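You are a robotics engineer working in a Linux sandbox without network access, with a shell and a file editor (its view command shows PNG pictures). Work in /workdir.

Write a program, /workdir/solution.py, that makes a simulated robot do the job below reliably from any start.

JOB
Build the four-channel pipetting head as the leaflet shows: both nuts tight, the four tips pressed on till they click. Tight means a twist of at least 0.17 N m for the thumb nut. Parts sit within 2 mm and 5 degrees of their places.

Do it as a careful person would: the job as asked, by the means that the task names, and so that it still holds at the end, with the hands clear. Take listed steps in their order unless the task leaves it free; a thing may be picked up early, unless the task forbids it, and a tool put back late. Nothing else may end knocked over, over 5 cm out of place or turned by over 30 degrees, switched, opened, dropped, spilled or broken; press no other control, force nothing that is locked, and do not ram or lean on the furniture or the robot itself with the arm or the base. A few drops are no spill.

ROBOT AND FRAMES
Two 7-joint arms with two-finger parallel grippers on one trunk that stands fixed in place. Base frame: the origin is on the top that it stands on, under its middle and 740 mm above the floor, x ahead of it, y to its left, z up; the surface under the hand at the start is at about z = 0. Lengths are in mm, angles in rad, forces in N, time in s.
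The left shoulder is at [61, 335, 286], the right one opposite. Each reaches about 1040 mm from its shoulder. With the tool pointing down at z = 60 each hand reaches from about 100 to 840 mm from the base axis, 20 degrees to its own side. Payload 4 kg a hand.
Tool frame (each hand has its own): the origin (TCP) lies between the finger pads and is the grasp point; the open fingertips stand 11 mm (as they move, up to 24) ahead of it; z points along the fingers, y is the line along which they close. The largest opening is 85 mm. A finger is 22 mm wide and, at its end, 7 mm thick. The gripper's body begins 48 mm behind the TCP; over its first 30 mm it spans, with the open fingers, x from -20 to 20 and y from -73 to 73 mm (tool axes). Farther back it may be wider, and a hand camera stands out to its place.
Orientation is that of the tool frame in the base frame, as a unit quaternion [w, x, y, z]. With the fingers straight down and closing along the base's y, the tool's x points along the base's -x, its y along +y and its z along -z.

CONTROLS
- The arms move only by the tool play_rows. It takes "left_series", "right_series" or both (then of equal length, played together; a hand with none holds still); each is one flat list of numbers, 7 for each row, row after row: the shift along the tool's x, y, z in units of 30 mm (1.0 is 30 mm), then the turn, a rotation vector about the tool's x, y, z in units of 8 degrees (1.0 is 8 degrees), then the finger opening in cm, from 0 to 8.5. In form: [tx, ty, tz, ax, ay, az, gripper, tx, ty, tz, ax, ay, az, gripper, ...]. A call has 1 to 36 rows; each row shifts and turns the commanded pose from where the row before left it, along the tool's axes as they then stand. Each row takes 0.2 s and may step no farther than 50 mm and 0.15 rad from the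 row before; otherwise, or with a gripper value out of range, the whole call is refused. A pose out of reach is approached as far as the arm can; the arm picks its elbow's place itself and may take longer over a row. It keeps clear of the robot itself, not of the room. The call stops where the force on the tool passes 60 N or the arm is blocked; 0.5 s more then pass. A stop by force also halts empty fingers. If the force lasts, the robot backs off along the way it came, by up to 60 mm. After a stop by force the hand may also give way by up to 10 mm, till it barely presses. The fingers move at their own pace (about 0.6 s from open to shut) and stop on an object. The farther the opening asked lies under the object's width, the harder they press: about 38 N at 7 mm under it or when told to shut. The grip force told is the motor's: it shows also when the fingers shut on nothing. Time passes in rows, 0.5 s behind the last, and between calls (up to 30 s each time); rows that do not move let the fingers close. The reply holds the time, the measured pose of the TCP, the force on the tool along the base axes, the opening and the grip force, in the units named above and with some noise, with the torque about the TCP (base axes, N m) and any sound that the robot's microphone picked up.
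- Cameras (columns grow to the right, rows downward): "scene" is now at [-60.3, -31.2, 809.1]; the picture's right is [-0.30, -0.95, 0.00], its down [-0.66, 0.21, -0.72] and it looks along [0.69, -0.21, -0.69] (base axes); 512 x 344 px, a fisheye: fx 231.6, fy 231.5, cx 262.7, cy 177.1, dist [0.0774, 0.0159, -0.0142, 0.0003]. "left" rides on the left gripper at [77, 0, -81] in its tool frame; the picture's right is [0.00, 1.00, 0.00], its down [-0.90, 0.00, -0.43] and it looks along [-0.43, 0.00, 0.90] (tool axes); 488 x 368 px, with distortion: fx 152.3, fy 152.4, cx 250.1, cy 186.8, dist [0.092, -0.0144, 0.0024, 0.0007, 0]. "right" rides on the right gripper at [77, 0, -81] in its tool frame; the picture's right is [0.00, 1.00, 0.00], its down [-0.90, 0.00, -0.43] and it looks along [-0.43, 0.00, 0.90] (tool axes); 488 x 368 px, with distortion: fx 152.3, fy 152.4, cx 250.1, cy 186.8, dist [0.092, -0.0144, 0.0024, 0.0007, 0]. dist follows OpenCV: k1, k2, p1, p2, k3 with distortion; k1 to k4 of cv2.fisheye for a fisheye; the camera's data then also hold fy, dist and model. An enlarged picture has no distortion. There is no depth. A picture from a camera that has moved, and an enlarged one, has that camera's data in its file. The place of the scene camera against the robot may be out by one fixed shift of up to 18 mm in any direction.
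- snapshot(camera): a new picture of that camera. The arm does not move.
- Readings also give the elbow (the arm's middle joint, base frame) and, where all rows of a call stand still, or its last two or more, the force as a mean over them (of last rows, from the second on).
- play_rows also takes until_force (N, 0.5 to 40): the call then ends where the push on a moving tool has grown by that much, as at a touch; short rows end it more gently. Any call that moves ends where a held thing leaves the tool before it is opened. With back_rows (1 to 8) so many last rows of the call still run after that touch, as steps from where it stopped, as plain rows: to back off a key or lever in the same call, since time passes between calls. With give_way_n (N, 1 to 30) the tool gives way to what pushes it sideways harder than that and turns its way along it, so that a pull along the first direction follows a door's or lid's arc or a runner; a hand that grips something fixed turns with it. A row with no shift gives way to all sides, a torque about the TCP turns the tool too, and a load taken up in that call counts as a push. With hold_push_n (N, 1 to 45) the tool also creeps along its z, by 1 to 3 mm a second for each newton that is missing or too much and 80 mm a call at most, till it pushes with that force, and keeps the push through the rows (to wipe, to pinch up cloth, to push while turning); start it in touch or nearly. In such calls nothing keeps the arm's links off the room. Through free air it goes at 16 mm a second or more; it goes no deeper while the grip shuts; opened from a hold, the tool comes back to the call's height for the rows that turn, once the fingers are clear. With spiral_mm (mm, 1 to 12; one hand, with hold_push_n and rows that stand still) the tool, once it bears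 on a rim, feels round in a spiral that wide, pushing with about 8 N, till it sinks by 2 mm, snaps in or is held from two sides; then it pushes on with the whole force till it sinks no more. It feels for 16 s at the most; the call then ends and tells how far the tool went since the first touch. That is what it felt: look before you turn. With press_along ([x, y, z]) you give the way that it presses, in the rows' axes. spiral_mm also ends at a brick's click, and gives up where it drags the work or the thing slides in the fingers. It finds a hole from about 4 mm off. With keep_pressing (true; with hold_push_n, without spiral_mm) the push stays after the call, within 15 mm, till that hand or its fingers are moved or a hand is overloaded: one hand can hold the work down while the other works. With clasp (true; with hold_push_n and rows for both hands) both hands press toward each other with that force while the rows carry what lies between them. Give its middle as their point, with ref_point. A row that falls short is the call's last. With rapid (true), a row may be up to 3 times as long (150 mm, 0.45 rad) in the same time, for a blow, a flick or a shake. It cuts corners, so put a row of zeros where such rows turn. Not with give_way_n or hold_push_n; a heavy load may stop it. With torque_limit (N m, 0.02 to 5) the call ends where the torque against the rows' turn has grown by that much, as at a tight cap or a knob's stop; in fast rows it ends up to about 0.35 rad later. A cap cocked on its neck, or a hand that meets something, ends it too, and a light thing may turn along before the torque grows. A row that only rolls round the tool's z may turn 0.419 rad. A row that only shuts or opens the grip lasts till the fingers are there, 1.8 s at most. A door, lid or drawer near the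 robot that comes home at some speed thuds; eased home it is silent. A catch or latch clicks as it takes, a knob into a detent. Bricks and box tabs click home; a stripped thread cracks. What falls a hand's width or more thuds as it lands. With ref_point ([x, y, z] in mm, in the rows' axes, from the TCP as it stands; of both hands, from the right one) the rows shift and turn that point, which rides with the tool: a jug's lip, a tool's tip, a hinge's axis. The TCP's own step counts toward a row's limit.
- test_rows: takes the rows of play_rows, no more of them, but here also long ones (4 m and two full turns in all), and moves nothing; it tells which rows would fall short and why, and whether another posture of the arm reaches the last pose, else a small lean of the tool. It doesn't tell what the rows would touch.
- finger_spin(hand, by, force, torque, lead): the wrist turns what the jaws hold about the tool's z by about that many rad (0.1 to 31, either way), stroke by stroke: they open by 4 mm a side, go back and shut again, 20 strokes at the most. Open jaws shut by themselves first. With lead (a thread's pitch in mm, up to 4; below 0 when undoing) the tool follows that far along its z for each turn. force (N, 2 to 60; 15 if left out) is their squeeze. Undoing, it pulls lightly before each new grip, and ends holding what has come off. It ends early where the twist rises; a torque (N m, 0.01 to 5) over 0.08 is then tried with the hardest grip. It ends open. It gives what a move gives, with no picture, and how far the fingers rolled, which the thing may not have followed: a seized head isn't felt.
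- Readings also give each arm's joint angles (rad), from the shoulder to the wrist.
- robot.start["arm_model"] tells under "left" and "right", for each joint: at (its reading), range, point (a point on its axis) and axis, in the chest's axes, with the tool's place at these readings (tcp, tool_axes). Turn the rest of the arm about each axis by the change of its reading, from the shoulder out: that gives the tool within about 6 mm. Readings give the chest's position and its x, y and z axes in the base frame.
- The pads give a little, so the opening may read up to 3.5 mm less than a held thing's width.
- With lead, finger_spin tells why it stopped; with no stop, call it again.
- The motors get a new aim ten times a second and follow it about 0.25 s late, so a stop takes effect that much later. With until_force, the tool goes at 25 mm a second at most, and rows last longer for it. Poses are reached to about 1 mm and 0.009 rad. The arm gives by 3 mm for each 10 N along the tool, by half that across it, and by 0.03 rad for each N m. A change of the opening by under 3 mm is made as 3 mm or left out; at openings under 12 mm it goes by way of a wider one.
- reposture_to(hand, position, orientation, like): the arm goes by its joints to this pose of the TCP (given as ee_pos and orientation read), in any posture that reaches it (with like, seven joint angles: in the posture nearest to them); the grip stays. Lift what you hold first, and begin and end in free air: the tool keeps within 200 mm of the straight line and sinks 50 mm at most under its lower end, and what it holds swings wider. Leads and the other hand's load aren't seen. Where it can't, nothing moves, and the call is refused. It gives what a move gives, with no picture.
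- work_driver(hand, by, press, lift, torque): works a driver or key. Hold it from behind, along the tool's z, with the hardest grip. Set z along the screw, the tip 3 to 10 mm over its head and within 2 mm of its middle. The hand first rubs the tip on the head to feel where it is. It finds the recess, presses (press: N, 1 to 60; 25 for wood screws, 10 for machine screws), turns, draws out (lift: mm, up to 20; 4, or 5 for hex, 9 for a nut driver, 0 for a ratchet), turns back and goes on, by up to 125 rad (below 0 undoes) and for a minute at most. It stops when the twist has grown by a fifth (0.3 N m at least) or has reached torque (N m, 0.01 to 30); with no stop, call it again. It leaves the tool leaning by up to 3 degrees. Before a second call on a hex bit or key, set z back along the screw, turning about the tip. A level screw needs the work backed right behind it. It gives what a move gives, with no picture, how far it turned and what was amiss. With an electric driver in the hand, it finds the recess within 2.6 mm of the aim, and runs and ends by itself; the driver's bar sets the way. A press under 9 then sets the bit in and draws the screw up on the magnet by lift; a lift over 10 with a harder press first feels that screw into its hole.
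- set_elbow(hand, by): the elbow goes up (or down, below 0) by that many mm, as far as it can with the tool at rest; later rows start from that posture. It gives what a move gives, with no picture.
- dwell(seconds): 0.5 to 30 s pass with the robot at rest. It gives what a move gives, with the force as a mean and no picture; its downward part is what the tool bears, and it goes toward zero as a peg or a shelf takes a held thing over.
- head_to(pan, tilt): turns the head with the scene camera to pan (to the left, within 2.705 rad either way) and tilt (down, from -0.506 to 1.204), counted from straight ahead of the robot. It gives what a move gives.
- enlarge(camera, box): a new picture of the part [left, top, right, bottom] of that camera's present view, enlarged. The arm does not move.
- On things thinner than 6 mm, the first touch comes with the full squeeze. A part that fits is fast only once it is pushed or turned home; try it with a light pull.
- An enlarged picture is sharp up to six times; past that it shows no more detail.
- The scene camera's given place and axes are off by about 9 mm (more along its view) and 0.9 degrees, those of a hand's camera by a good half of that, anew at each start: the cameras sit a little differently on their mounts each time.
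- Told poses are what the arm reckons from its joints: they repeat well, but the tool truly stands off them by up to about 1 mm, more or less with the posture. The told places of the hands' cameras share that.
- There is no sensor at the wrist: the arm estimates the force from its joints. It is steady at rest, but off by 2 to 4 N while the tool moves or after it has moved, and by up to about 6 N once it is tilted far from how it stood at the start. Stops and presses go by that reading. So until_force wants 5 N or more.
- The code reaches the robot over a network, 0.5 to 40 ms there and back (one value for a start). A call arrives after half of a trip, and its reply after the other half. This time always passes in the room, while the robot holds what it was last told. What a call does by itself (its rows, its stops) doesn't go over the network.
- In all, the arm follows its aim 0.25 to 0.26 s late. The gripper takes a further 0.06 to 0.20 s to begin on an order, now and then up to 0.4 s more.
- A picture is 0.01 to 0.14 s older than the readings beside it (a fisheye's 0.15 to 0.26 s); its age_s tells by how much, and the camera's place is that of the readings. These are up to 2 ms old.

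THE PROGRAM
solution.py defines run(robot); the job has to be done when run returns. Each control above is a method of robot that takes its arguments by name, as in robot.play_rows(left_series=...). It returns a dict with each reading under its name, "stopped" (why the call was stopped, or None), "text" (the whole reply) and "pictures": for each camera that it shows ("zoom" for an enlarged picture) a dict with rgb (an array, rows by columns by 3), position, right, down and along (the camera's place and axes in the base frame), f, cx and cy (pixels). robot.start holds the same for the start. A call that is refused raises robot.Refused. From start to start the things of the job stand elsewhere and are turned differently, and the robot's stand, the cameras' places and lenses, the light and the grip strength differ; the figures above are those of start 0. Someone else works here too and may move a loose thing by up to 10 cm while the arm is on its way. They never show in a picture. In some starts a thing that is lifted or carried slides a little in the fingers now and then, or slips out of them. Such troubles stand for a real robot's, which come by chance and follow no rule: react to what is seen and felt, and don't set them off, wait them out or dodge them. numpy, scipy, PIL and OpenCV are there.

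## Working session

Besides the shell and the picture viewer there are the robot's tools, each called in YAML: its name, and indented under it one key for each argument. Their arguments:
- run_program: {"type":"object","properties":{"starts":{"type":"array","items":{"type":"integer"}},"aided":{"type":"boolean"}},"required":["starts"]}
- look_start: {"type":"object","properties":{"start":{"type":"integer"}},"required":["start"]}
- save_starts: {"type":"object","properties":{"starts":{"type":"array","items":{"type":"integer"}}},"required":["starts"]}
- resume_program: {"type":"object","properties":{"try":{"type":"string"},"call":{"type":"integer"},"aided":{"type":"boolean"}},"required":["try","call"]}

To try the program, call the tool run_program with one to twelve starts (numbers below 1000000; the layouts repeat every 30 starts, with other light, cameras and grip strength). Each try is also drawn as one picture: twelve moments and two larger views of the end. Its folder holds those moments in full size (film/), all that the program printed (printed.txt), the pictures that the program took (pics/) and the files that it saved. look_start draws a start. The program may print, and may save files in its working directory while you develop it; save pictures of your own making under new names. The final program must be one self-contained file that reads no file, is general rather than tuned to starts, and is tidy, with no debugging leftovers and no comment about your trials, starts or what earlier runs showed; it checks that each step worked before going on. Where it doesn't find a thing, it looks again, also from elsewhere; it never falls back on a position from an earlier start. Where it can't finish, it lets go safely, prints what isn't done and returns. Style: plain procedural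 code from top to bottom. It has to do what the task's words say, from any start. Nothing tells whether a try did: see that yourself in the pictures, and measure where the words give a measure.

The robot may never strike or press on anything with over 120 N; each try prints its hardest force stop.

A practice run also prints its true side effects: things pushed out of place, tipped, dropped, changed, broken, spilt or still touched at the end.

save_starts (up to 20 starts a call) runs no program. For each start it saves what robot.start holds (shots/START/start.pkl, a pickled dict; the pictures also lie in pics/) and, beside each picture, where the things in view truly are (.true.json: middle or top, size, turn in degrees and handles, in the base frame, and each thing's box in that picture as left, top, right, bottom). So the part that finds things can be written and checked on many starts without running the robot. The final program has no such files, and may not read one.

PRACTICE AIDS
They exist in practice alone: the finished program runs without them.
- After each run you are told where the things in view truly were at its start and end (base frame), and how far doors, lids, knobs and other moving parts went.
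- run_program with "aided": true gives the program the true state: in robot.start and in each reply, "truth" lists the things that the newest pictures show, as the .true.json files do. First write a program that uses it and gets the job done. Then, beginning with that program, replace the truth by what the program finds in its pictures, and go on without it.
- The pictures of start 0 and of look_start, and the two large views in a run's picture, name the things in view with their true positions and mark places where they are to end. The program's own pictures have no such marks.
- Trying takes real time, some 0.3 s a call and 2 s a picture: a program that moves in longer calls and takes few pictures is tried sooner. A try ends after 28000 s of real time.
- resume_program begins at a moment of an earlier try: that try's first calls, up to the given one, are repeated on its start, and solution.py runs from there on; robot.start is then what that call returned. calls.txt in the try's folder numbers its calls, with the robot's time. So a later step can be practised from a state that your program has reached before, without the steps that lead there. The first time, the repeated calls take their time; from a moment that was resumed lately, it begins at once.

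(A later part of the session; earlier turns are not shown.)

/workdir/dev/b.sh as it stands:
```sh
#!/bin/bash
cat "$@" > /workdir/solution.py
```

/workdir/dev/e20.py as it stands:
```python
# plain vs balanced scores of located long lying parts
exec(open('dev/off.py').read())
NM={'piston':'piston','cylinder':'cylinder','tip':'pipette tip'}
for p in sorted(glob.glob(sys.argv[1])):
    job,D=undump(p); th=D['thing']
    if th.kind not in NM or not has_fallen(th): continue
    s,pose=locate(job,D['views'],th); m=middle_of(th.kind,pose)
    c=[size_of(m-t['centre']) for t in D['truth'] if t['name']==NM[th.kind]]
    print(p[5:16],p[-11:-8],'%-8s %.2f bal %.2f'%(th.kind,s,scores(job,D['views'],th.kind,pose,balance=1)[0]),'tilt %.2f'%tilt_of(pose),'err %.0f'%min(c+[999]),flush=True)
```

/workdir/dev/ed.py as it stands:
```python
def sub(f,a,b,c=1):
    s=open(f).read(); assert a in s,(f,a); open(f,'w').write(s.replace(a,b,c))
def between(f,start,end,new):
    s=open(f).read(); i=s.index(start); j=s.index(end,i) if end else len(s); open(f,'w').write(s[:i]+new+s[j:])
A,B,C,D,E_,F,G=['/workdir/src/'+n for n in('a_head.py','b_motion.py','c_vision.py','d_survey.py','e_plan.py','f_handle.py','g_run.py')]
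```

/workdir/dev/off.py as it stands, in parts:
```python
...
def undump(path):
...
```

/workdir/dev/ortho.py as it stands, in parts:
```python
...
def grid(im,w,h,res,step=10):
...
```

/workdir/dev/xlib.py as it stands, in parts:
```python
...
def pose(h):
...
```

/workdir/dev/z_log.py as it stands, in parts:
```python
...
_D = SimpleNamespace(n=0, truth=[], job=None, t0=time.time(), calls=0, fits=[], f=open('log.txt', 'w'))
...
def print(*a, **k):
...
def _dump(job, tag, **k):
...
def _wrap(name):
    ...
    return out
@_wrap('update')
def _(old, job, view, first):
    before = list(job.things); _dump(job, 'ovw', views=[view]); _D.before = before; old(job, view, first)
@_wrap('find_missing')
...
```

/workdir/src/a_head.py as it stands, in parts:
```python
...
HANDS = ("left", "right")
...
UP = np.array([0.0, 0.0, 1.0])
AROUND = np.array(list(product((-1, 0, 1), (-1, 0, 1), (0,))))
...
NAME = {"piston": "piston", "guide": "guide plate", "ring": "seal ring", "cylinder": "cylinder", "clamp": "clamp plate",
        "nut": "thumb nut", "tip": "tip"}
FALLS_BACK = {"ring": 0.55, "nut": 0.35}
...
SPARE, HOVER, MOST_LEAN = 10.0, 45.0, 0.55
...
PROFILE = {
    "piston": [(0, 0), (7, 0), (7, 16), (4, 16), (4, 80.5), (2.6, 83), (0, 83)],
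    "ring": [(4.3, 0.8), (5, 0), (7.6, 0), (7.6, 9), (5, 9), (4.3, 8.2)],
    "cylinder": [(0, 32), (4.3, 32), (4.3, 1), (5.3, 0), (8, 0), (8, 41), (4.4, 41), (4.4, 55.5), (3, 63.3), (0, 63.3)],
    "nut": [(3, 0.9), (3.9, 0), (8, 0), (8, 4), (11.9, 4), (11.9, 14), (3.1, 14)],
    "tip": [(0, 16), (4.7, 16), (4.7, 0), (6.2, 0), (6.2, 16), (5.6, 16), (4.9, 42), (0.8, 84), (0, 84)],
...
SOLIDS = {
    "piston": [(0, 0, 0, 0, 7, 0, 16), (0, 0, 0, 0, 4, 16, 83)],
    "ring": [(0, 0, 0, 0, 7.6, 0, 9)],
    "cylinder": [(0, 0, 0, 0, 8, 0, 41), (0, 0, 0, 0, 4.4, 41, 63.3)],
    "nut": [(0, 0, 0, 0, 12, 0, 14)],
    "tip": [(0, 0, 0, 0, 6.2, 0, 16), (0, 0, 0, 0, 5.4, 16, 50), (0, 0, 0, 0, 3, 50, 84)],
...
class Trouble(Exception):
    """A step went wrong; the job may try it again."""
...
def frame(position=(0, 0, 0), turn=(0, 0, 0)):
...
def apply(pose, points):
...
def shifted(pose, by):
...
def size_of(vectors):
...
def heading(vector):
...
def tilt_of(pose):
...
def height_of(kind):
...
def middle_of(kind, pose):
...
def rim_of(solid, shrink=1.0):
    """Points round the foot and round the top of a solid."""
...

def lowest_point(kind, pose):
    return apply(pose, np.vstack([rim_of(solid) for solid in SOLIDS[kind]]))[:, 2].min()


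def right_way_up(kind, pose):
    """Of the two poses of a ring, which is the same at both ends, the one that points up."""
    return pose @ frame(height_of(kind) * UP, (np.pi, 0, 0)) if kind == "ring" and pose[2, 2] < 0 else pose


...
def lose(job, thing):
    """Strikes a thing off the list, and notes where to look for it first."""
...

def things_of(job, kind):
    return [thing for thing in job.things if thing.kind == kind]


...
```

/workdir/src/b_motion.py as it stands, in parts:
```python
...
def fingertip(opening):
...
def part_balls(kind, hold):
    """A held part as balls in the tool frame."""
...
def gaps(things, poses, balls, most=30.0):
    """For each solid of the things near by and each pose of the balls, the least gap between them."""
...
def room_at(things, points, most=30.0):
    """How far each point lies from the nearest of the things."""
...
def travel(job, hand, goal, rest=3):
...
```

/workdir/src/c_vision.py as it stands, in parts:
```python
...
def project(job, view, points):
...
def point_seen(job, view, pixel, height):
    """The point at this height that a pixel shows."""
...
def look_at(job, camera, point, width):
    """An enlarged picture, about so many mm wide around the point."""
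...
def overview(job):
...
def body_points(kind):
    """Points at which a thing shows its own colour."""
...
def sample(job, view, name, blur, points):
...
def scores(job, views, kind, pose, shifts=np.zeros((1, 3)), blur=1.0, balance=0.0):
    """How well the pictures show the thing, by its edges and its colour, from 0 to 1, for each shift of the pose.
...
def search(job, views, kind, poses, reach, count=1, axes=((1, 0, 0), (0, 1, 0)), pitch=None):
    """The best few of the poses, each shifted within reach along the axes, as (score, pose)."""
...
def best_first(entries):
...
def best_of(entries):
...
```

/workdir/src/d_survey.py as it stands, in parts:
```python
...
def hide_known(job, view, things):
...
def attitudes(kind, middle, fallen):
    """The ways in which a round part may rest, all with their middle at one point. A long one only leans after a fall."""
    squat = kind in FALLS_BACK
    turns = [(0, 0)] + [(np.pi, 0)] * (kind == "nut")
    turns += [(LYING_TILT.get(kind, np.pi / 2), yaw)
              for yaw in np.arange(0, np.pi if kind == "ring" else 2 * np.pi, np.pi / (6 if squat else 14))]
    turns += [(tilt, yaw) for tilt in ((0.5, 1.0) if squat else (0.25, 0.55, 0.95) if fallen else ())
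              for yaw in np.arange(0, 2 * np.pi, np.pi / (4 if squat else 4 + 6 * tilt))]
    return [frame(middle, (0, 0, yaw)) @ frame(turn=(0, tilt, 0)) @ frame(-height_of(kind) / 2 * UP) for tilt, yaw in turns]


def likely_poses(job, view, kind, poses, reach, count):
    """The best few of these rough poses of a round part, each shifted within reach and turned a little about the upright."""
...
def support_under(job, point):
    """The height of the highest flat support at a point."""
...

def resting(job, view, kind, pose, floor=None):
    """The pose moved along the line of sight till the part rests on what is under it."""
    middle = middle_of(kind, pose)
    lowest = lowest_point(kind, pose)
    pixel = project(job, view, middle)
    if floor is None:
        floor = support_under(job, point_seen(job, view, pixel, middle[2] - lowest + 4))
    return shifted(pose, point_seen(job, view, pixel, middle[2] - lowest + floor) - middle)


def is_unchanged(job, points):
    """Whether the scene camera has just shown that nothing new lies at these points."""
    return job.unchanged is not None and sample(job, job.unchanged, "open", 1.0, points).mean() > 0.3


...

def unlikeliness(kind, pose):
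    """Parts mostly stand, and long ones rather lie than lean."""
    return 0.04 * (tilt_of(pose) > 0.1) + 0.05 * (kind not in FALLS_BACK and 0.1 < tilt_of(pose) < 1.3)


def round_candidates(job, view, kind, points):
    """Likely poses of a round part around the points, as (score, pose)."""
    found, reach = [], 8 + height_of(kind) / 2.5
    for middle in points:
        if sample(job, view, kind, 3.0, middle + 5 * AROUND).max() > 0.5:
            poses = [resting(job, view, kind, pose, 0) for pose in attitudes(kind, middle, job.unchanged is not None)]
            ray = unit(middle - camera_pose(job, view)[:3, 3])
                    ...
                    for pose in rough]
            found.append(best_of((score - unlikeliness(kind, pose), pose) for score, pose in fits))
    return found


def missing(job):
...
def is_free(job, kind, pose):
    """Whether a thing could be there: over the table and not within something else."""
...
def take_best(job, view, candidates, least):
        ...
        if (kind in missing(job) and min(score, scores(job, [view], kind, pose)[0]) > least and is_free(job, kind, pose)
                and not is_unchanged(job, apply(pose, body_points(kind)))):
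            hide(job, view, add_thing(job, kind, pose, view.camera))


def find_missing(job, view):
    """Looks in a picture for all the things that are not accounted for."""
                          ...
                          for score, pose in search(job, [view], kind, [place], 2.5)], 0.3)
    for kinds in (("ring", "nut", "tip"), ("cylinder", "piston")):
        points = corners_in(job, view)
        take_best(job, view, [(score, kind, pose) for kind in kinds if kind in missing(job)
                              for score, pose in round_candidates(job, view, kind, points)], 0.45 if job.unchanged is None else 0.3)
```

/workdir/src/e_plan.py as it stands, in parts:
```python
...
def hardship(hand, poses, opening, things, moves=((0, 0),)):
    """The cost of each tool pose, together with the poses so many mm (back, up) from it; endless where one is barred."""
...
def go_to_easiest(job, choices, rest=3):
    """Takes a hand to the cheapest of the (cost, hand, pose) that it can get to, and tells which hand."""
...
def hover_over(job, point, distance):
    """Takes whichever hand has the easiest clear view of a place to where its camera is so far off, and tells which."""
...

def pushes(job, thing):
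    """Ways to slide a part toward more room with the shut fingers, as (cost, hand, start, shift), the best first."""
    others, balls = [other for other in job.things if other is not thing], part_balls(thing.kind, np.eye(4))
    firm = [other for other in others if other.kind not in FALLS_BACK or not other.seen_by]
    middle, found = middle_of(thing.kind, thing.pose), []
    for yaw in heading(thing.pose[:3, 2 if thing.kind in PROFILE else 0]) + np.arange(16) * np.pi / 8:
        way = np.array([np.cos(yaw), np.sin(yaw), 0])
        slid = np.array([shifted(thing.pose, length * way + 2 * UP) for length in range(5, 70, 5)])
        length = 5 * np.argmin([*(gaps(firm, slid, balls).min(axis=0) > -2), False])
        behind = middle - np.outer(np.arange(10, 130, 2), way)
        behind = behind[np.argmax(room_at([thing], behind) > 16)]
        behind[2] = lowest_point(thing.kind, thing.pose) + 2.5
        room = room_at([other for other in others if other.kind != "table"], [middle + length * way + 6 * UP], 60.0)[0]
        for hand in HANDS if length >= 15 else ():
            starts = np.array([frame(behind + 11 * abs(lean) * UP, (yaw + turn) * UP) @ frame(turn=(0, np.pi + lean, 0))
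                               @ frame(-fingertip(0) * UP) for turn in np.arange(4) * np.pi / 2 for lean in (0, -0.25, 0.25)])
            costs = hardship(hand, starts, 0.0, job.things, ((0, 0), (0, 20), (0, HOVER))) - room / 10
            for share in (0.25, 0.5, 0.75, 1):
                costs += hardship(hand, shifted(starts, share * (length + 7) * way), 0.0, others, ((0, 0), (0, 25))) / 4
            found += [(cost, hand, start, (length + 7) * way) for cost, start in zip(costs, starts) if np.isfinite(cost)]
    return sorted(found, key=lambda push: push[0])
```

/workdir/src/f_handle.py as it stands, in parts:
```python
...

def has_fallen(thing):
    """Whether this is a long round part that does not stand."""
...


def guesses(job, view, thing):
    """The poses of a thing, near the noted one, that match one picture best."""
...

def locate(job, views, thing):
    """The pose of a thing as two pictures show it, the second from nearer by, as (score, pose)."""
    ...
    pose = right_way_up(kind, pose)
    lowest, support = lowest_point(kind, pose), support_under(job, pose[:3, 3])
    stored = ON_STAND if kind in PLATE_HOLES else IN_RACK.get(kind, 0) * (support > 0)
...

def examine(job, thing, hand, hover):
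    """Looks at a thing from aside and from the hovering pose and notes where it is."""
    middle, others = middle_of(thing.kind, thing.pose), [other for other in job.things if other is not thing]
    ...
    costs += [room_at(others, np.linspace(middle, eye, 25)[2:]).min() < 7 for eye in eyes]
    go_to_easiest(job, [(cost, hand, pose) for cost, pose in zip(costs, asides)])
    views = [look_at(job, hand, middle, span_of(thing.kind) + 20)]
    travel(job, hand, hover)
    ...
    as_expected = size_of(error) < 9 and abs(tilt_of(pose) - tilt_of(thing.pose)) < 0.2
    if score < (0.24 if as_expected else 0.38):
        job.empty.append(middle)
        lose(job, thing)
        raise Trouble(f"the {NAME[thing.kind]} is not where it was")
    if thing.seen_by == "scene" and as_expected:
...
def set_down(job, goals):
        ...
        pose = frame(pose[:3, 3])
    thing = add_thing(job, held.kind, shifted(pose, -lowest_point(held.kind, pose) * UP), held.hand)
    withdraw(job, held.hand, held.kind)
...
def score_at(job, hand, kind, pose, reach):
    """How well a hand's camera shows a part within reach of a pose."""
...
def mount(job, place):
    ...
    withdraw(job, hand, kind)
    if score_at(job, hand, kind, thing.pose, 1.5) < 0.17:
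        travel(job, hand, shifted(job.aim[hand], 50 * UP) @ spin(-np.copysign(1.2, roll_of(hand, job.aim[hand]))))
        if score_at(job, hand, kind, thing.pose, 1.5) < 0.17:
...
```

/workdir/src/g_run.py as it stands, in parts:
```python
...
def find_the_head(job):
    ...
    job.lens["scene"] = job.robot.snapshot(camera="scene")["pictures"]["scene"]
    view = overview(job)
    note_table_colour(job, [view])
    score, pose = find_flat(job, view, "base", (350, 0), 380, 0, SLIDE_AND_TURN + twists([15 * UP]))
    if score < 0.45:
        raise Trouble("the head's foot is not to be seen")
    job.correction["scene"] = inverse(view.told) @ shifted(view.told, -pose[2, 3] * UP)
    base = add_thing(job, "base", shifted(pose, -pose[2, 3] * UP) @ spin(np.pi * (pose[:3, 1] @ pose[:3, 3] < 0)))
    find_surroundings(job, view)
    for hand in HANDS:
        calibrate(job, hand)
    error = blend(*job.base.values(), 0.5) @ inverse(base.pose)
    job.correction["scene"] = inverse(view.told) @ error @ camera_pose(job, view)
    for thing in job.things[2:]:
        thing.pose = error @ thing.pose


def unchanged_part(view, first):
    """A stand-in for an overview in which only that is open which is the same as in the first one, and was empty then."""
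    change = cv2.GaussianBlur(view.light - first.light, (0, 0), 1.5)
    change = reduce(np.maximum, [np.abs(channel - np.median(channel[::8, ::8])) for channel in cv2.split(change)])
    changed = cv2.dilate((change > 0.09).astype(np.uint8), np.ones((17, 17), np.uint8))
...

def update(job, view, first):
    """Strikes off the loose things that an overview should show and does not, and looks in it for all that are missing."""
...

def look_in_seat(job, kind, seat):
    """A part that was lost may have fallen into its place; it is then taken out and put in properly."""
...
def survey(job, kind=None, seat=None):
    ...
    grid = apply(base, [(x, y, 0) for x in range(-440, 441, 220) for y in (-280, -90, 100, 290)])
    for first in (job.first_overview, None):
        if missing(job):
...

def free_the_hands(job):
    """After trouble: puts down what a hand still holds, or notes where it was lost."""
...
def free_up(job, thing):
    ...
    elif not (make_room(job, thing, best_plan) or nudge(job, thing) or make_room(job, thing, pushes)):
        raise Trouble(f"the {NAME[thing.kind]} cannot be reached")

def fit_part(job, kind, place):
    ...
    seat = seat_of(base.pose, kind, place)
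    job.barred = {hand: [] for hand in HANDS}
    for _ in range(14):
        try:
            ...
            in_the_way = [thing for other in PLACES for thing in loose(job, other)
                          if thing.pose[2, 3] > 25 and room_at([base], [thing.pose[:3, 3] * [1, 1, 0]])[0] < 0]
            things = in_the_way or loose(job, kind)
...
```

```bash
cd /workdir && cat > dev/e21.py <<'E'
# overview candidates (masked) with plain / balanced scores
exec(open('dev/off.py').read())
NM={'piston':'piston','cylinder':'cylinder','tip':'pipette tip'}
old=take_best
def take_best(job,view,cands,least):
    seen=[]
    for s,k,p in best_first(cands):
        m=middle_of(k,p)
        if k in NM and s>0.25 and len(seen)<6 and all(size_of(m-q)>8 for q in seen) and is_free(job,k,p) and not is_unchanged(job,apply(p,body_points(k))):
            seen.append(m); c=[size_of(m-t['centre']) for t in D['truth'] if t['name']==NM[k]]
            print('    %-8s %.2f plain %.2f bal %.2f'%(k,s,scores(job,[view],k,p)[0],scores(job,[view],k,p,balance=1)[0]),m,'tilt %.2f'%tilt_of(p),'err %.0f'%min(c+[999]),flush=True)
    old(job,view,cands,least)
for run,*nums in [a.split(',') for a in sys.argv[1:]]:
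    fs=sorted(glob.glob(f'runs/{run}/dbg/*_ovw.pkl'))
    job,D=undump(fs[0]); v0=D['views'][0]; j1,_=undump(fs[1]); hide_known(job,v0,j1.things)
    first=SimpleNamespace(light=v0.light.astype(np.float16),hidden=v0.hidden); del v0
    for f in fs[1:]:
        if nums and f[-11:-8] not in nums: continue
        job,D=undump(f); v=D['views'][0]
        if not set(missing(job))&set(NM): continue
        job.empty=[]; print(f[5:],missing(job)); update(job,v,first)
E
(python3 dev/e21.py 030_start71,013,018,024 030_start77 030_start73 > /tmp/a.txt &  python3 dev/e21.py 030_start75,038,043,054,075 030_start72 030_start74 > /tmp/b.txt; wait); cat /tmp/a.txt /tmp/b.txt
```

```text
030_start71/dbg/013_ovw.pkl ['piston']
    piston   0.56 plain 0.60 bal 0.47 [286.06 219.71  17.91] tilt 1.62 err 0
    piston   0.29 plain 0.33 bal 0.18 [292.03 254.85  17.91] tilt 1.62 err 35
030_start71/dbg/018_ovw.pkl ['piston']
    piston   0.52 plain 0.56 bal 0.46 [255.31 -23.12  35.91] tilt 1.62 err 47
    piston   0.48 plain 0.52 bal 0.33 [255.14  45.51  35.91] tilt 1.62 err 31
    piston   0.44 plain 0.48 bal 0.36 [311.99   8.45  13.91] tilt 1.62 err 29
    piston   0.27 plain 0.31 bal 0.23 [291.17 292.95  17.91] tilt 1.62 err 73
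030_start71/dbg/024_ovw.pkl ['piston']
    piston   0.48 plain 0.52 bal 0.32 [255.31 -22.56  35.91] tilt 1.62 err 46
    piston   0.47 plain 0.51 bal 0.32 [255.16  45.42  35.91] tilt 1.62 err 31
    piston   0.40 plain 0.44 bal 0.31 [311.87   7.75  13.91] tilt 1.62 err 30
    piston   0.28 plain 0.32 bal 0.23 [291.13 293.23  17.91] tilt 1.62 err 73
030_start77/dbg/016_ovw.pkl ['piston']
    piston   0.68 plain 0.72 bal 0.63 [ 568.24 -221.79    5.91] tilt 1.62 err 7
030_start77/dbg/018_ovw.pkl ['piston']
    piston   0.52 plain 0.56 bal 0.44 [305.97 -76.13  13.91] tilt 1.62 err 23
    piston   0.46 plain 0.50 bal 0.34 [284.38 -68.95  13.91] tilt 1.62 err 2
    piston   0.44 plain 0.44 bal 0.49 [252.25 -50.76  41.5 ] tilt 0.00 err 47
030_start73/dbg/021_ovw.pkl ['piston']
    piston   0.48 plain 0.52 bal 0.39 [206.17  14.93   5.91] tilt 1.62 err 3
    piston   0.43 plain 0.47 bal 0.23 [304.02 -73.49  35.91] tilt 1.62 err 133
    piston   0.39 plain 0.43 bal 0.32 [533.42 196.59   5.91] tilt 1.62 err 181
    piston   0.34 plain 0.38 bal 0.27 [472.95 158.52   5.91] tilt 1.62 err 121
030_start73/dbg/032_ovw.pkl ['piston']
    piston   0.48 plain 0.52 bal 0.42 [202.07  20.93   5.91] tilt 1.62 err 1
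    piston   0.43 plain 0.47 bal 0.24 [303.77 -14.49  35.91] tilt 1.62 err 38
    piston   0.43 plain 0.47 bal 0.27 [304.04   7.56  35.91] tilt 1.62 err 39
    piston   0.42 plain 0.46 bal 0.18 [303.96  -0.85  35.91] tilt 1.62 err 37
    piston   0.41 plain 0.45 bal 0.34 [533.24 196.51   5.91] tilt 1.62 err 291
    piston   0.36 plain 0.40 bal 0.27 [472.85 196.41   5.91] tilt 1.62 err 252
030_start73/dbg/086_ovw.pkl ['tip']
    tip      0.66 plain 0.65 bal 0.50 [ 337.56 -334.49   54.  ] tilt 0.00 err 41
030_start73/dbg/088_ovw.pkl ['tip']
030_start75/dbg/038_ovw.pkl ['cylinder']
    cylinder 0.64 plain 0.68 bal 0.60 [ 211.04 -171.57    8.  ] tilt 1.57 err 1
    cylinder 0.30 plain 0.34 bal 0.34 [459.72 291.48  22.  ] tilt 1.57 err 335
    cylinder 0.26 plain 0.35 bal 0.34 [486.35 297.6   24.92] tilt 0.95 err 350
    cylinder 0.25 plain 0.29 bal 0.09 [304.22 -55.2   38.  ] tilt 1.57 err 81
030_start75/dbg/043_ovw.pkl ['cylinder']
    cylinder 0.53 plain 0.57 bal 0.52 [447.     3.36   8.  ] tilt 1.57 err 22
    cylinder 0.32 plain 0.36 bal 0.35 [459.76 291.97  22.  ] tilt 1.57 err 297
    cylinder 0.29 plain 0.33 bal 0.13 [305.62 -55.68  38.  ] tilt 1.57 err 81
030_start75/dbg/054_ovw.pkl ['cylinder']
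    cylinder 0.29 plain 0.33 bal 0.32 [460.75 291.42  22.  ] tilt 1.57 err 335
030_start75/dbg/075_ovw.pkl ['cylinder']
    cylinder 0.31 plain 0.35 bal 0.34 [460.05 291.31  22.  ] tilt 1.57 err 335
030_start72/dbg/005_ovw.pkl ['piston']
    piston   0.47 plain 0.51 bal 0.27 [303.84 -74.58  35.91] tilt 1.62 err 163
    piston   0.45 plain 0.49 bal 0.33 [ 303.63 -139.2    35.91] tilt 1.62 err 227
    piston   0.42 plain 0.46 bal 0.19 [303.45 -62.26  35.91] tilt 1.62 err 151
    piston   0.42 plain 0.46 bal 0.23 [303.97 -83.71  35.91] tilt 1.62 err 172
    piston   0.42 plain 0.46 bal 0.25 [302.32 -44.7   35.91] tilt 1.62 err 134
    piston   0.32 plain 0.36 bal 0.22 [440.12 200.73   5.91] tilt 1.62 err 95
030_start72/dbg/040_ovw.pkl ['cylinder']
    cylinder 0.57 plain 0.61 bal 0.52 [317.75  39.73   8.  ] tilt 1.57 err 9
    cylinder 0.28 plain 0.32 bal 0.34 [459.6  151.28   8.  ] tilt 1.57 err 184
    cylinder 0.27 plain 0.36 bal 0.32 [461.07 108.11  24.92] tilt 0.95 err 163
030_start72/dbg/056_ovw.pkl ['cylinder']
    cylinder 0.69 plain 0.69 bal 0.68 [432.5  -17.96  31.65] tilt 0.00 err 1
    cylinder 0.28 plain 0.37 bal 0.33 [461.02 108.24  24.92] tilt 0.95 err 130
    cylinder 0.28 plain 0.32 bal 0.34 [459.64 151.17   8.  ] tilt 1.57 err 174
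    cylinder 0.27 plain 0.31 bal 0.30 [442.37 119.58  22.  ] tilt 1.57 err 139
    cylinder 0.25 plain 0.29 bal 0.24 [437.15 242.56  22.  ] tilt 1.57 err 262
030_start72/dbg/080_ovw.pkl ['tip']
    tip      0.65 plain 0.67 bal 0.60 [ 257.07 -289.97   54.  ] tilt 0.00 err 41
030_start74/dbg/040_ovw.pkl ['cylinder']
    cylinder 0.63 plain 0.67 bal 0.66 [405.54 -22.58   8.  ] tilt 1.57 err 2
    cylinder 0.39 plain 0.43 bal 0.42 [437.19  71.91  22.  ] tilt 1.57 err 101
    cylinder 0.35 plain 0.39 bal 0.37 [414.86 190.13  22.  ] tilt 1.57 err 214
    cylinder 0.33 plain 0.37 bal 0.32 [441.83 116.47   8.  ] tilt 1.57 err 144
030_start74/dbg/054_ovw.pkl ['cylinder']
    cylinder 0.61 plain 0.65 bal 0.60 [ 133.74 -129.76    8.  ] tilt 1.57 err 1
    cylinder 0.38 plain 0.42 bal 0.40 [437.21  71.74  22.  ] tilt 1.57 err 220
    cylinder 0.38 plain 0.42 bal 0.41 [415.6  188.68  22.  ] tilt 1.57 err 292
    cylinder 0.34 plain 0.38 bal 0.33 [441.72 117.24   8.  ] tilt 1.57 err 257
```

```bash
cd /workdir && python3 - <<'E'
exec(open('dev/ed.py').read())
# leaning attitudes, resting on the contact point
sub(D,'''    turns += [(tilt, yaw) for tilt in ((0.5, 1.0) if squat else (0.25, 0.55, 0.95) if fallen else ())
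              for yaw in np.arange(0, 2 * np.pi, np.pi / (4 if squat else 4 + 6 * tilt))]''','''    turns += [(tilt, yaw) for tilt in ((0.5, 1.0) if squat else (0.25, 0.6, 1.1, 2.05) if fallen else ())
              for yaw in np.arange(0, 2 * np.pi, np.pi / (4 if squat else 4 + 8 * np.sin(tilt)))]''')
between(A,'def lowest_point','def right_way_up','''def lowest_point(kind, pose):
    """The middle of the places on which a part bears, at the height of the lowest."""
    points = apply(pose, np.vstack([rim_of(solid) for solid in SOLIDS[kind]]))
    lowest = points[:, 2].min()
    return np.array([*points[points[:, 2] < lowest + 3, :2].mean(axis=0), lowest])


''')
between(D,'def resting','def is_unchanged','''def resting(job, view, kind, pose, floor=None):
    """The pose moved along the line of sight till the part rests on what is under it."""
    middle, lowest = middle_of(kind, pose), lowest_point(kind, pose)
    pixel, rise = project(job, view, middle), middle[2] - lowest[2]
    if floor is None:
        floor = support_under(job, point_seen(job, view, pixel, rise + 4) + lowest - middle)
    return shifted(pose, point_seen(job, view, pixel, rise + floor) - middle)


''')
sub(F,'lowest, support = lowest_point(kind, pose), support_under','lowest, support = lowest_point(kind, pose)[2], support_under')
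sub(F,'-lowest_point(held.kind, pose) * UP','-lowest_point(held.kind, pose)[2] * UP')
between(D,'def unlikeliness','def round_candidates','''def likeliness(job, view, kind, pose):
    """A round part's score, less for the rarer attitudes. A long one that has fallen must also show its ends."""
    if has_fallen(kind, pose):
        return scores(job, [view], kind, pose, balance=1.0)[0] - 0.05 * (abs(tilt_of(pose) - np.pi / 2) > 0.2)
    return scores(job, [view], kind, pose)[0] - 0.04 * (tilt_of(pose) > 0.1)


''')
sub(D,"best_of((score - unlikeliness(kind, pose), pose) for score, pose in fits)","best_of((likeliness(job, view, kind, pose), pose) for _, pose in fits)")
between(F,'def has_fallen','def guesses','')
s=open(F).read().replace('has_fallen(thing)','has_fallen(thing.kind, thing.pose)'); open(F,'w').write(s)
sub(F,'''    poses = [resting(job, view, kind, pose) for pose in attitudes(kind, middle_of(kind, thing.pose), has_fallen(thing.kind, thing.pose))]
    return [search(job, [view], kind, [thing.pose], 12)[0][1],
            *likely_poses(job, view, kind, poses, 26 if has_fallen(thing.kind, thing.pose) else 12, 4)]''','''    fallen = has_fallen(kind, thing.pose)
    poses = [resting(job, view, kind, pose) for pose in attitudes(kind, middle_of(kind, thing.pose), fallen)]
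    return [search(job, [view], kind, [thing.pose], 12)[0][1], *likely_poses(job, view, kind, poses, 26 if fallen else 12, 4)]''')
sub(A,'def right_way_up','''def has_fallen(kind, pose):
    """Whether this is a long round part that does not stand."""
    return kind in PROFILE and kind not in FALLS_BACK and tilt_of(pose) > 0.1


def right_way_up''')
sub(D,"and not is_unchanged(job, apply(pose, body_points(kind)))):","and not is_unchanged(job, apply(pose, part_balls(kind, np.eye(4))[:, :3]))):")
sub(D,'''    for kinds in (("ring", "nut", "tip"), ("cylinder", "piston")):''','''    least = 0.45 if job.unchanged is None or "cylinder" in missing(job) else 0.3
    for kinds in (("ring", "nut", "tip"), ("cylinder", "piston")):''')
sub(D,"points)], 0.45 if job.unchanged is None else 0.3)","points)], least)")
sub(F,"if score < (0.24 if as_expected else 0.38):","if score < (0.35 if has_fallen(thing.kind, pose) else 0.24 if as_expected else 0.38):")
# survey order
between(G,'def update(','def look_in_seat','''def strike_off(job, view):
    """Strikes off the loose things that an overview should show and does not, and hides all the others in it."""
    hide_known(job, view, [thing for thing in job.things if not thing.seen_by])
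    for thing in [thing for thing in job.things if thing.seen_by and thing.kind != "stand"]:
        shown = sample(job, view, "open", 1.0, apply(thing.pose, rim_of(thing.solids[0], 1.2))).mean() > 0.95
        if shown and search(job, [view], thing.kind, [thing.pose], 9)[0][0] < 0.25:
            lose(job, thing)
    hide_known(job, view, job.things)


''')
between(G,'    for first in (job.first_overview, None):','def free_the_hands','''    view = overview(job)
    strike_off(job, view)
    masks = [unchanged_part(view, job.first_overview), None] if job.first_overview else [None]
    job.unchanged = masks[0]
    find_missing(job, view)
    if kind in missing(job) and size_of((centre - seat[:3, 3])[:2]) < 30:
        look_in_seat(job, kind, seat)
    for job.unchanged in masks:
        if missing(job) and job.unchanged is not masks[0]:
            find_missing(job, view)
        seen = [sample(job, job.unchanged or view, "open", 3.0, point + 70 * AROUND).mean() for point in grid]
        for point in (centre, *grid[np.argsort(size_of(grid - centre) + 500 * np.array(seen))]):
            if missing(job):
                with suppress(Trouble):
                    find_missing(job, look_at(job, hover_over(job, point, 300), point, 330))
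    job.first_overview = job.first_overview or SimpleNamespace(light=view.light.astype(np.float16), hidden=view.hidden)
    job.lost_at = None


''')
sub(G,"room_at([base], [thing.pose[:3, 3] * [1, 1, 0]])[0] < 0]","room_at([base], [[*thing.pose[:2, 3], 4]])[0] < 0]")
sub(G,'''        raise Trouble(f"the {NAME[thing.kind]} cannot be reached")''','''        doubt(job, thing)
        raise Trouble(f"the {NAME[thing.kind]} cannot be reached")''')
sub(A,'def things_of','''def doubt(job, thing):
    """Strikes off a thing that may never have been there, so that the next search rather finds it elsewhere."""
    job.empty.append(middle_of(thing.kind, thing.pose))
    lose(job, thing)


def things_of''')
sub(F,'''        job.empty.append(middle)
        lose(job, thing)
''','''        doubt(job, thing)
''')
sub(G,'''    job.barred = {hand: [] for hand in HANDS}
    for _ in range(14):''','''    job.barred, job.empty = {hand: [] for hand in HANDS}, []
    for _ in range(16):''')
# examine: aside by way of the hover pose; a grasp whose look failed stays barred
sub(F,'''    go_to_easiest(job, [(cost, hand, pose) for cost, pose in zip(costs, asides)])
''','''    choices = [(cost, hand, pose) for cost, pose in zip(costs, asides)]
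    try:
        go_to_easiest(job, choices)
    except Trouble:
        travel(job, hand, hover)
        go_to_easiest(job, choices)
''')
sub(F,'''            examine(job, thing, hand, hover)
            looked = thing''','''            job.barred[hand].append(plan.grasp)  # It stays barred if the look goes wrong.
            examine(job, thing, hand, hover)
            job.barred[hand].pop()
            looked = thing''')
# seat check
sub(F,'''    if score_at(job, hand, kind, thing.pose, 1.5) < 0.17:
        travel''','''    least = 0.17 if kind == "ring" else 0.27
    if score_at(job, hand, kind, thing.pose, 1.5) < least:
        travel''')
sub(F,"        if score_at(job, hand, kind, thing.pose, 1.5) < 0.17:","        if score_at(job, hand, kind, thing.pose, 1.5) < least:")
between(E_,'def pushes',None,'''def pushes(job, thing):
    """Ways to slide a part toward more room with the shut fingers, as (cost, hand, start, shift), the best first."""
    kind, others, found = thing.kind, [other for other in job.things if other is not thing], []
    firm = [other for other in others if other.kind not in FALLS_BACK or not other.seen_by]
    axis = thing.pose[:3, 2 if kind in PROFILE else 0]
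    end = 0 if kind in FALLS_BACK else 0.4 * height_of(kind) if kind in PROFILE else 70
    for along, yaw in product({-end, 0, end}, heading(axis) + np.arange(16) * np.pi / 8):
        point, way = middle_of(kind, thing.pose) + along * axis, np.array([np.cos(yaw), np.sin(yaw), 0])
        slid = gaps(firm, np.array([shifted(thing.pose, length * way + 2 * UP) for length in range(0, 70, 5)]),
                    part_balls(kind, np.eye(4))).min(axis=0)
        length = 5 * np.argmin([*(slid[1:] > min(-2, slid[0] - 1)), False])
        behind = point - np.outer(np.arange(10, 130, 2), way)
        behind = behind[np.argmax(room_at([thing], behind) > 16)]
        behind[2] = max(lowest_point(kind, thing.pose)[2], point[2] - 7, support_under(job, point)) + 2.5
        starts = np.array([frame(behind + 11 * abs(lean) * UP, (yaw + turn) * UP) @ frame(turn=(0, np.pi + lean, 0))
                           @ frame(-fingertip(0) * UP) for turn in np.arange(4) * np.pi / 2 for lean in (0, -0.25, 0.25, -0.6, 0.6)])
        for hand, length in product(HANDS, {length, min(length, 25)}) if length >= 15 else ():
            room = room_at([other for other in others if other.kind != "table"], [point + length * way + 6 * UP], 100.0)[0]
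            costs = hardship(hand, starts, 0.0, job.things, ((0, 0), (0, 20), (0, HOVER))) - room / 10 + 3 * (along != 0)
            for share in (0.25, 0.5, 0.75, 1) * np.isfinite(costs).any().item():
                costs += hardship(hand, shifted(starts, share * (length + 7) * way), 0.0, others, ((0, 0), (0, 25))) / 4
            found += [(cost, hand, start, (length + 7) * way) for cost, start in zip(costs, starts) if np.isfinite(cost)]
    return sorted(found, key=lambda push: push[0])

''')
sub('dev/z_log.py',"""@_wrap('update')
def _(old, job, view, first):
    before = list(job.things); _dump(job, 'ovw', views=[view]); _D.before = before; old(job, view, first)""","""@_wrap('strike_off')
def _(old, job, view):
    before = list(job.things); _dump(job, 'ovw', views=[view]); _D.before = before; old(job, view)""")
sub('dev/e21.py',"job.empty=[]; print(f[5:],missing(job)); update(job,v,first)","job.empty=[]; print(f[5:],missing(job)); strike_off(job,v); job.unchanged=unchanged_part(v,first); find_missing(job,v)")
sub('dev/e20.py','has_fallen(th)','has_fallen(th.kind,th.pose)')
E
grep -n lowest_point src/*.py | cut -c1-170
cat > /tmp/t.py <<'E'
exec(open('dev/off.py').read())
for f in [sorted(glob.glob(f'runs/030_start{r}/dbg/*_nudge.pkl'))[0] for r in('75','76','77')]+['runs/028_start39/dbg/020_loc.pkl']:
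    job,D=undump(f); th=D['thing']
    if 'views' in D: th.pose=locate(job,D['views'],th)[1]
    t=time.time(); ps=pushes(job,th); print(f,th.pose[:3,3],'pushes',len(ps),'%.0fs'%(time.time()-t),[(round(c,1),h,s[:3,3],s[:3,2],d) for c,h,s,d in ps[:2]],flush=True)
E
python3 /tmp/t.py; (python3 dev/e21.py 030_start71,013,018,024 030_start77 030_start73 > /tmp/a.txt 2>&1 &  python3 dev/e21.py 030_start75,038,043,054 030_start72,005,040 > /tmp/b.txt 2>&1; wait); cat /tmp/a.txt /tmp/b.txt
```

```text
src/a_head.py:173:def lowest_point(kind, pose):
src/d_survey.py:63:    middle, lowest = middle_of(kind, pose), lowest_point(kind, pose)
src/e_plan.py:173:        behind[2] = max(lowest_point(kind, thing.pose)[2], point[2] - 7, support_under(job, point)) + 2.5
src/f_handle.py:30:    lowest, support = lowest_point(kind, pose)[2], support_under(job, pose[:3, 3])
src/f_handle.py:198:    thing = add_thing(job, held.kind, shifted(pose, -lowest_point(held.kind, pose)[2] * UP), held.hand)
runs/030_start75/dbg/191_nudge.pkl [220.15  54.43  14.23] pushes 344 2s [(np.float64(-8.8), 'right', array([250.24,  68.21,  29.3 ]), array([ 0.  , -0.56, -0.83]), array([-72.  ,  -0.26,   0.  ])), (np.float64(-8.8), 'left', array([242.86,  30.41,  29.3 ]), array([ 0.21,  0.52, -0.83]), array([-66.62,  27.32,   0.  ]))]
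runs/030_start76/dbg/070_nudge.pkl [ 106.5  -303.61   12.12] pushes 0 0s []
runs/030_start77/dbg/032_nudge.pkl [250.43 -44.74  11.65] pushes 65 2s [(np.float64(-0.2), 'right', array([244.74, -24.08,  37.07]), array([-0.32, -0.46, -0.83]), array([ 26.22, -18.34,   0.  ])), (np.float64(-0.2), 'right', array([240.34, -30.37,  36.7 ]), array([-0.14, -0.2 , -0.97]), array([ 26.22, -18.34,   0.  ]))]
runs/028_start39/dbg/020_loc.pkl [354.08 -56.88   5.53] pushes 179 1s [(np.float64(-2.6), 'right', array([315.78,  36.33,  31.59]), array([ 0.5 , -0.27, -0.83]), array([ 19.4 , -10.38,   0.  ])), (np.float64(-2.5), 'left', array([400.58, -15.54,  31.59]), array([-0.44, -0.36, -0.83]), array([-13.95,  17.01,   0.  ]))]
030_start71/dbg/013_ovw.pkl ['piston']
    piston   0.47 plain 0.60 bal 0.47 [286.06 219.71  17.91] tilt 1.62 err 0
030_start71/dbg/018_ovw.pkl ['piston']
    piston   0.46 plain 0.56 bal 0.46 [255.31 -23.12  35.91] tilt 1.62 err 47
    piston   0.41 plain 0.42 bal 0.41 [311.81  77.79  13.91] tilt 1.62 err 45
    piston   0.41 plain 0.57 bal 0.46 [247.76  55.92  52.68] tilt 2.05 err 35
    piston   0.39 plain 0.52 bal 0.39 [255.09  57.36  35.91] tilt 1.62 err 38
    piston   0.26 plain 0.26 bal 0.18 [206.83  17.99  41.5 ] tilt 0.00 err 40
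030_start71/dbg/024_ovw.pkl ['piston']
    piston   0.42 plain 0.57 bal 0.47 [247.75  55.92  52.68] tilt 2.05 err 35
    piston   0.37 plain 0.50 bal 0.37 [255.1   57.44  35.91] tilt 1.62 err 38
    piston   0.27 plain 0.27 bal 0.18 [206.75  17.99  41.5 ] tilt 0.00 err 40
030_start77/dbg/016_ovw.pkl ['piston']
    piston   0.63 plain 0.72 bal 0.63 [ 568.24 -221.79    5.91] tilt 1.62 err 7
030_start77/dbg/018_ovw.pkl ['piston']
    piston   0.44 plain 0.44 bal 0.50 [252.21 -50.89  41.5 ] tilt 0.00 err 47
    piston   0.44 plain 0.56 bal 0.44 [305.97 -76.13  13.91] tilt 1.62 err 23
    piston   0.35 plain 0.32 bal 0.40 [200.73  29.82  34.68] tilt 2.05 err 20
030_start73/dbg/021_ovw.pkl ['piston']
    piston   0.39 plain 0.52 bal 0.39 [206.22  14.94   5.91] tilt 1.62 err 3
    piston   0.32 plain 0.38 bal 0.32 [462.63 152.77  19.91] tilt 1.62 err 107
    piston   0.26 plain 0.41 bal 0.31 [518.35 218.59  22.68] tilt 2.05 err 168
030_start73/dbg/032_ovw.pkl ['piston']
    piston   0.42 plain 0.52 bal 0.42 [202.07  20.93   5.91] tilt 1.62 err 1
    piston   0.34 plain 0.45 bal 0.34 [533.24 196.51   5.91] tilt 1.62 err 291
    piston   0.27 plain 0.35 bal 0.27 [522.14 152.26  19.91] tilt 1.62 err 251
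    piston   0.27 plain 0.46 bal 0.27 [302.77   4.38  35.91] tilt 1.62 err 39
    piston   0.27 plain 0.38 bal 0.27 [178.92  -1.65   5.91] tilt 1.62 err 32
    piston   0.26 plain 0.34 bal 0.26 [462.47 152.98  19.91] tilt 1.62 err 210
030_start73/dbg/086_ovw.pkl ['tip']
    tip      0.66 plain 0.65 bal 0.50 [ 337.56 -334.49   54.  ] tilt 0.00 err 41
030_start73/dbg/088_ovw.pkl ['tip']
030_start75/dbg/038_ovw.pkl ['cylinder']
    cylinder 0.60 plain 0.68 bal 0.60 [ 211.04 -171.57    8.  ] tilt 1.57 err 1
    cylinder 0.36 plain 0.37 bal 0.36 [440.41 166.84  22.  ] tilt 1.57 err 222
    cylinder 0.32 plain 0.37 bal 0.37 [457.42 246.77  18.5 ] tilt 2.05 err 296
    cylinder 0.31 plain 0.32 bal 0.31 [460.78 291.37  22.  ] tilt 1.57 err 335
    cylinder 0.28 plain 0.31 bal 0.33 [486.88 294.61  30.64] tilt 0.60 err 347
030_start75/dbg/043_ovw.pkl ['cylinder']
    cylinder 0.52 plain 0.57 bal 0.52 [447.     3.36   8.  ] tilt 1.57 err 22
    cylinder 0.36 plain 0.37 bal 0.36 [440.49 166.26  22.  ] tilt 1.57 err 170
    cylinder 0.35 plain 0.36 bal 0.35 [459.76 291.97  22.  ] tilt 1.57 err 297
    cylinder 0.32 plain 0.37 bal 0.37 [459.41 246.68  18.5 ] tilt 2.05 err 252
    cylinder 0.28 plain 0.31 bal 0.33 [487.48 294.23  30.64] tilt 0.60 err 304
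030_start75/dbg/054_ovw.pkl ['cylinder']
    cylinder 0.33 plain 0.39 bal 0.38 [459.05 247.    18.5 ] tilt 2.05 err 297
    cylinder 0.33 plain 0.35 bal 0.33 [440.68 167.19  22.  ] tilt 1.57 err 222
    cylinder 0.32 plain 0.33 bal 0.32 [460.75 291.42  22.  ] tilt 1.57 err 335
    cylinder 0.29 plain 0.33 bal 0.34 [486.43 294.76  30.64] tilt 0.60 err 347
030_start72/dbg/005_ovw.pkl ['piston']
    piston   0.32 plain 0.48 bal 0.32 [ 303.62 -139.45   35.91] tilt 1.62 err 227
    piston   0.31 plain 0.34 bal 0.31 [486.28 123.89  19.91] tilt 1.62 err 150
    piston   0.29 plain 0.43 bal 0.29 [302.79 -42.08  35.91] tilt 1.62 err 132
    piston   0.28 plain 0.36 bal 0.28 [421.89 136.65  19.91] tilt 1.62 err 87
    piston   0.26 plain 0.45 bal 0.31 [ 293.15 -138.21   55.06] tilt 1.10 err 228
030_start72/dbg/040_ovw.pkl ['cylinder']
    cylinder 0.52 plain 0.61 bal 0.52 [317.75  39.73   8.  ] tilt 1.57 err 9
    cylinder 0.34 plain 0.32 bal 0.34 [459.6  151.28   8.  ] tilt 1.57 err 184
    cylinder 0.29 plain 0.30 bal 0.29 [459.36 247.33  22.  ] tilt 1.57 err 254
    cylinder 0.28 plain 0.29 bal 0.28 [442.47 119.22  22.  ] tilt 1.57 err 152
    cylinder 0.26 plain 0.31 bal 0.31 [457.87 201.37  18.5 ] tilt 2.05 err 217
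```

```bash
cd /workdir && ls && ls src dev | head -80 && wc -l src/*.py && dev/b.sh src/*.py dev/z_log.py && python3 dev/undef.py; free -m; df -h /workdir | tail -1
```

```text
dbg
dev
log.txt
old
pics
runs
shots
solution.py
src
start0
dev:
b.sh
cal_left.npy
cal_right.npy
calbase.py
dbg.py
e1.py
e10.py
e11.py
e12.py
e13.py
e14.py
e15.py
e16.py
e17.py
e18.py
e19.py
e2.py
e20.py
e21.py
e3.py
e4.py
e5.py
e6.py
e7.py
e8.py
e9.py
ed.py
lg.sh
meas.py
mkres.py
mont.py
mos.py
off.py
ortho.py
sl.py
t1.py
t2.py
t3.py
t4.py
t5.py
t6.py
t7.py
t8.py
t9.py
tlib.py
undef.py
xlib.py
z_drop.py
z_log.py
z_smoke.py
z_state.py
z_tip.py

src:
a_head.py
b_motion.py
c_vision.py
d_survey.py
e_plan.py
f_handle.py
g_run.py
  217 src/a_head.py
  308 src/b_motion.py
  345 src/c_vision.py
  155 src/d_survey.py
  183 src/e_plan.py
  356 src/f_handle.py
  224 src/g_run.py
 1788 total
unused ['run']
               total        used        free      shared  buff/cache   available
Mem:            3984         399        3157          13         674        3584
Swap:              0           0           0
/dev/vda        252G  8.3G   73G  11% /
```

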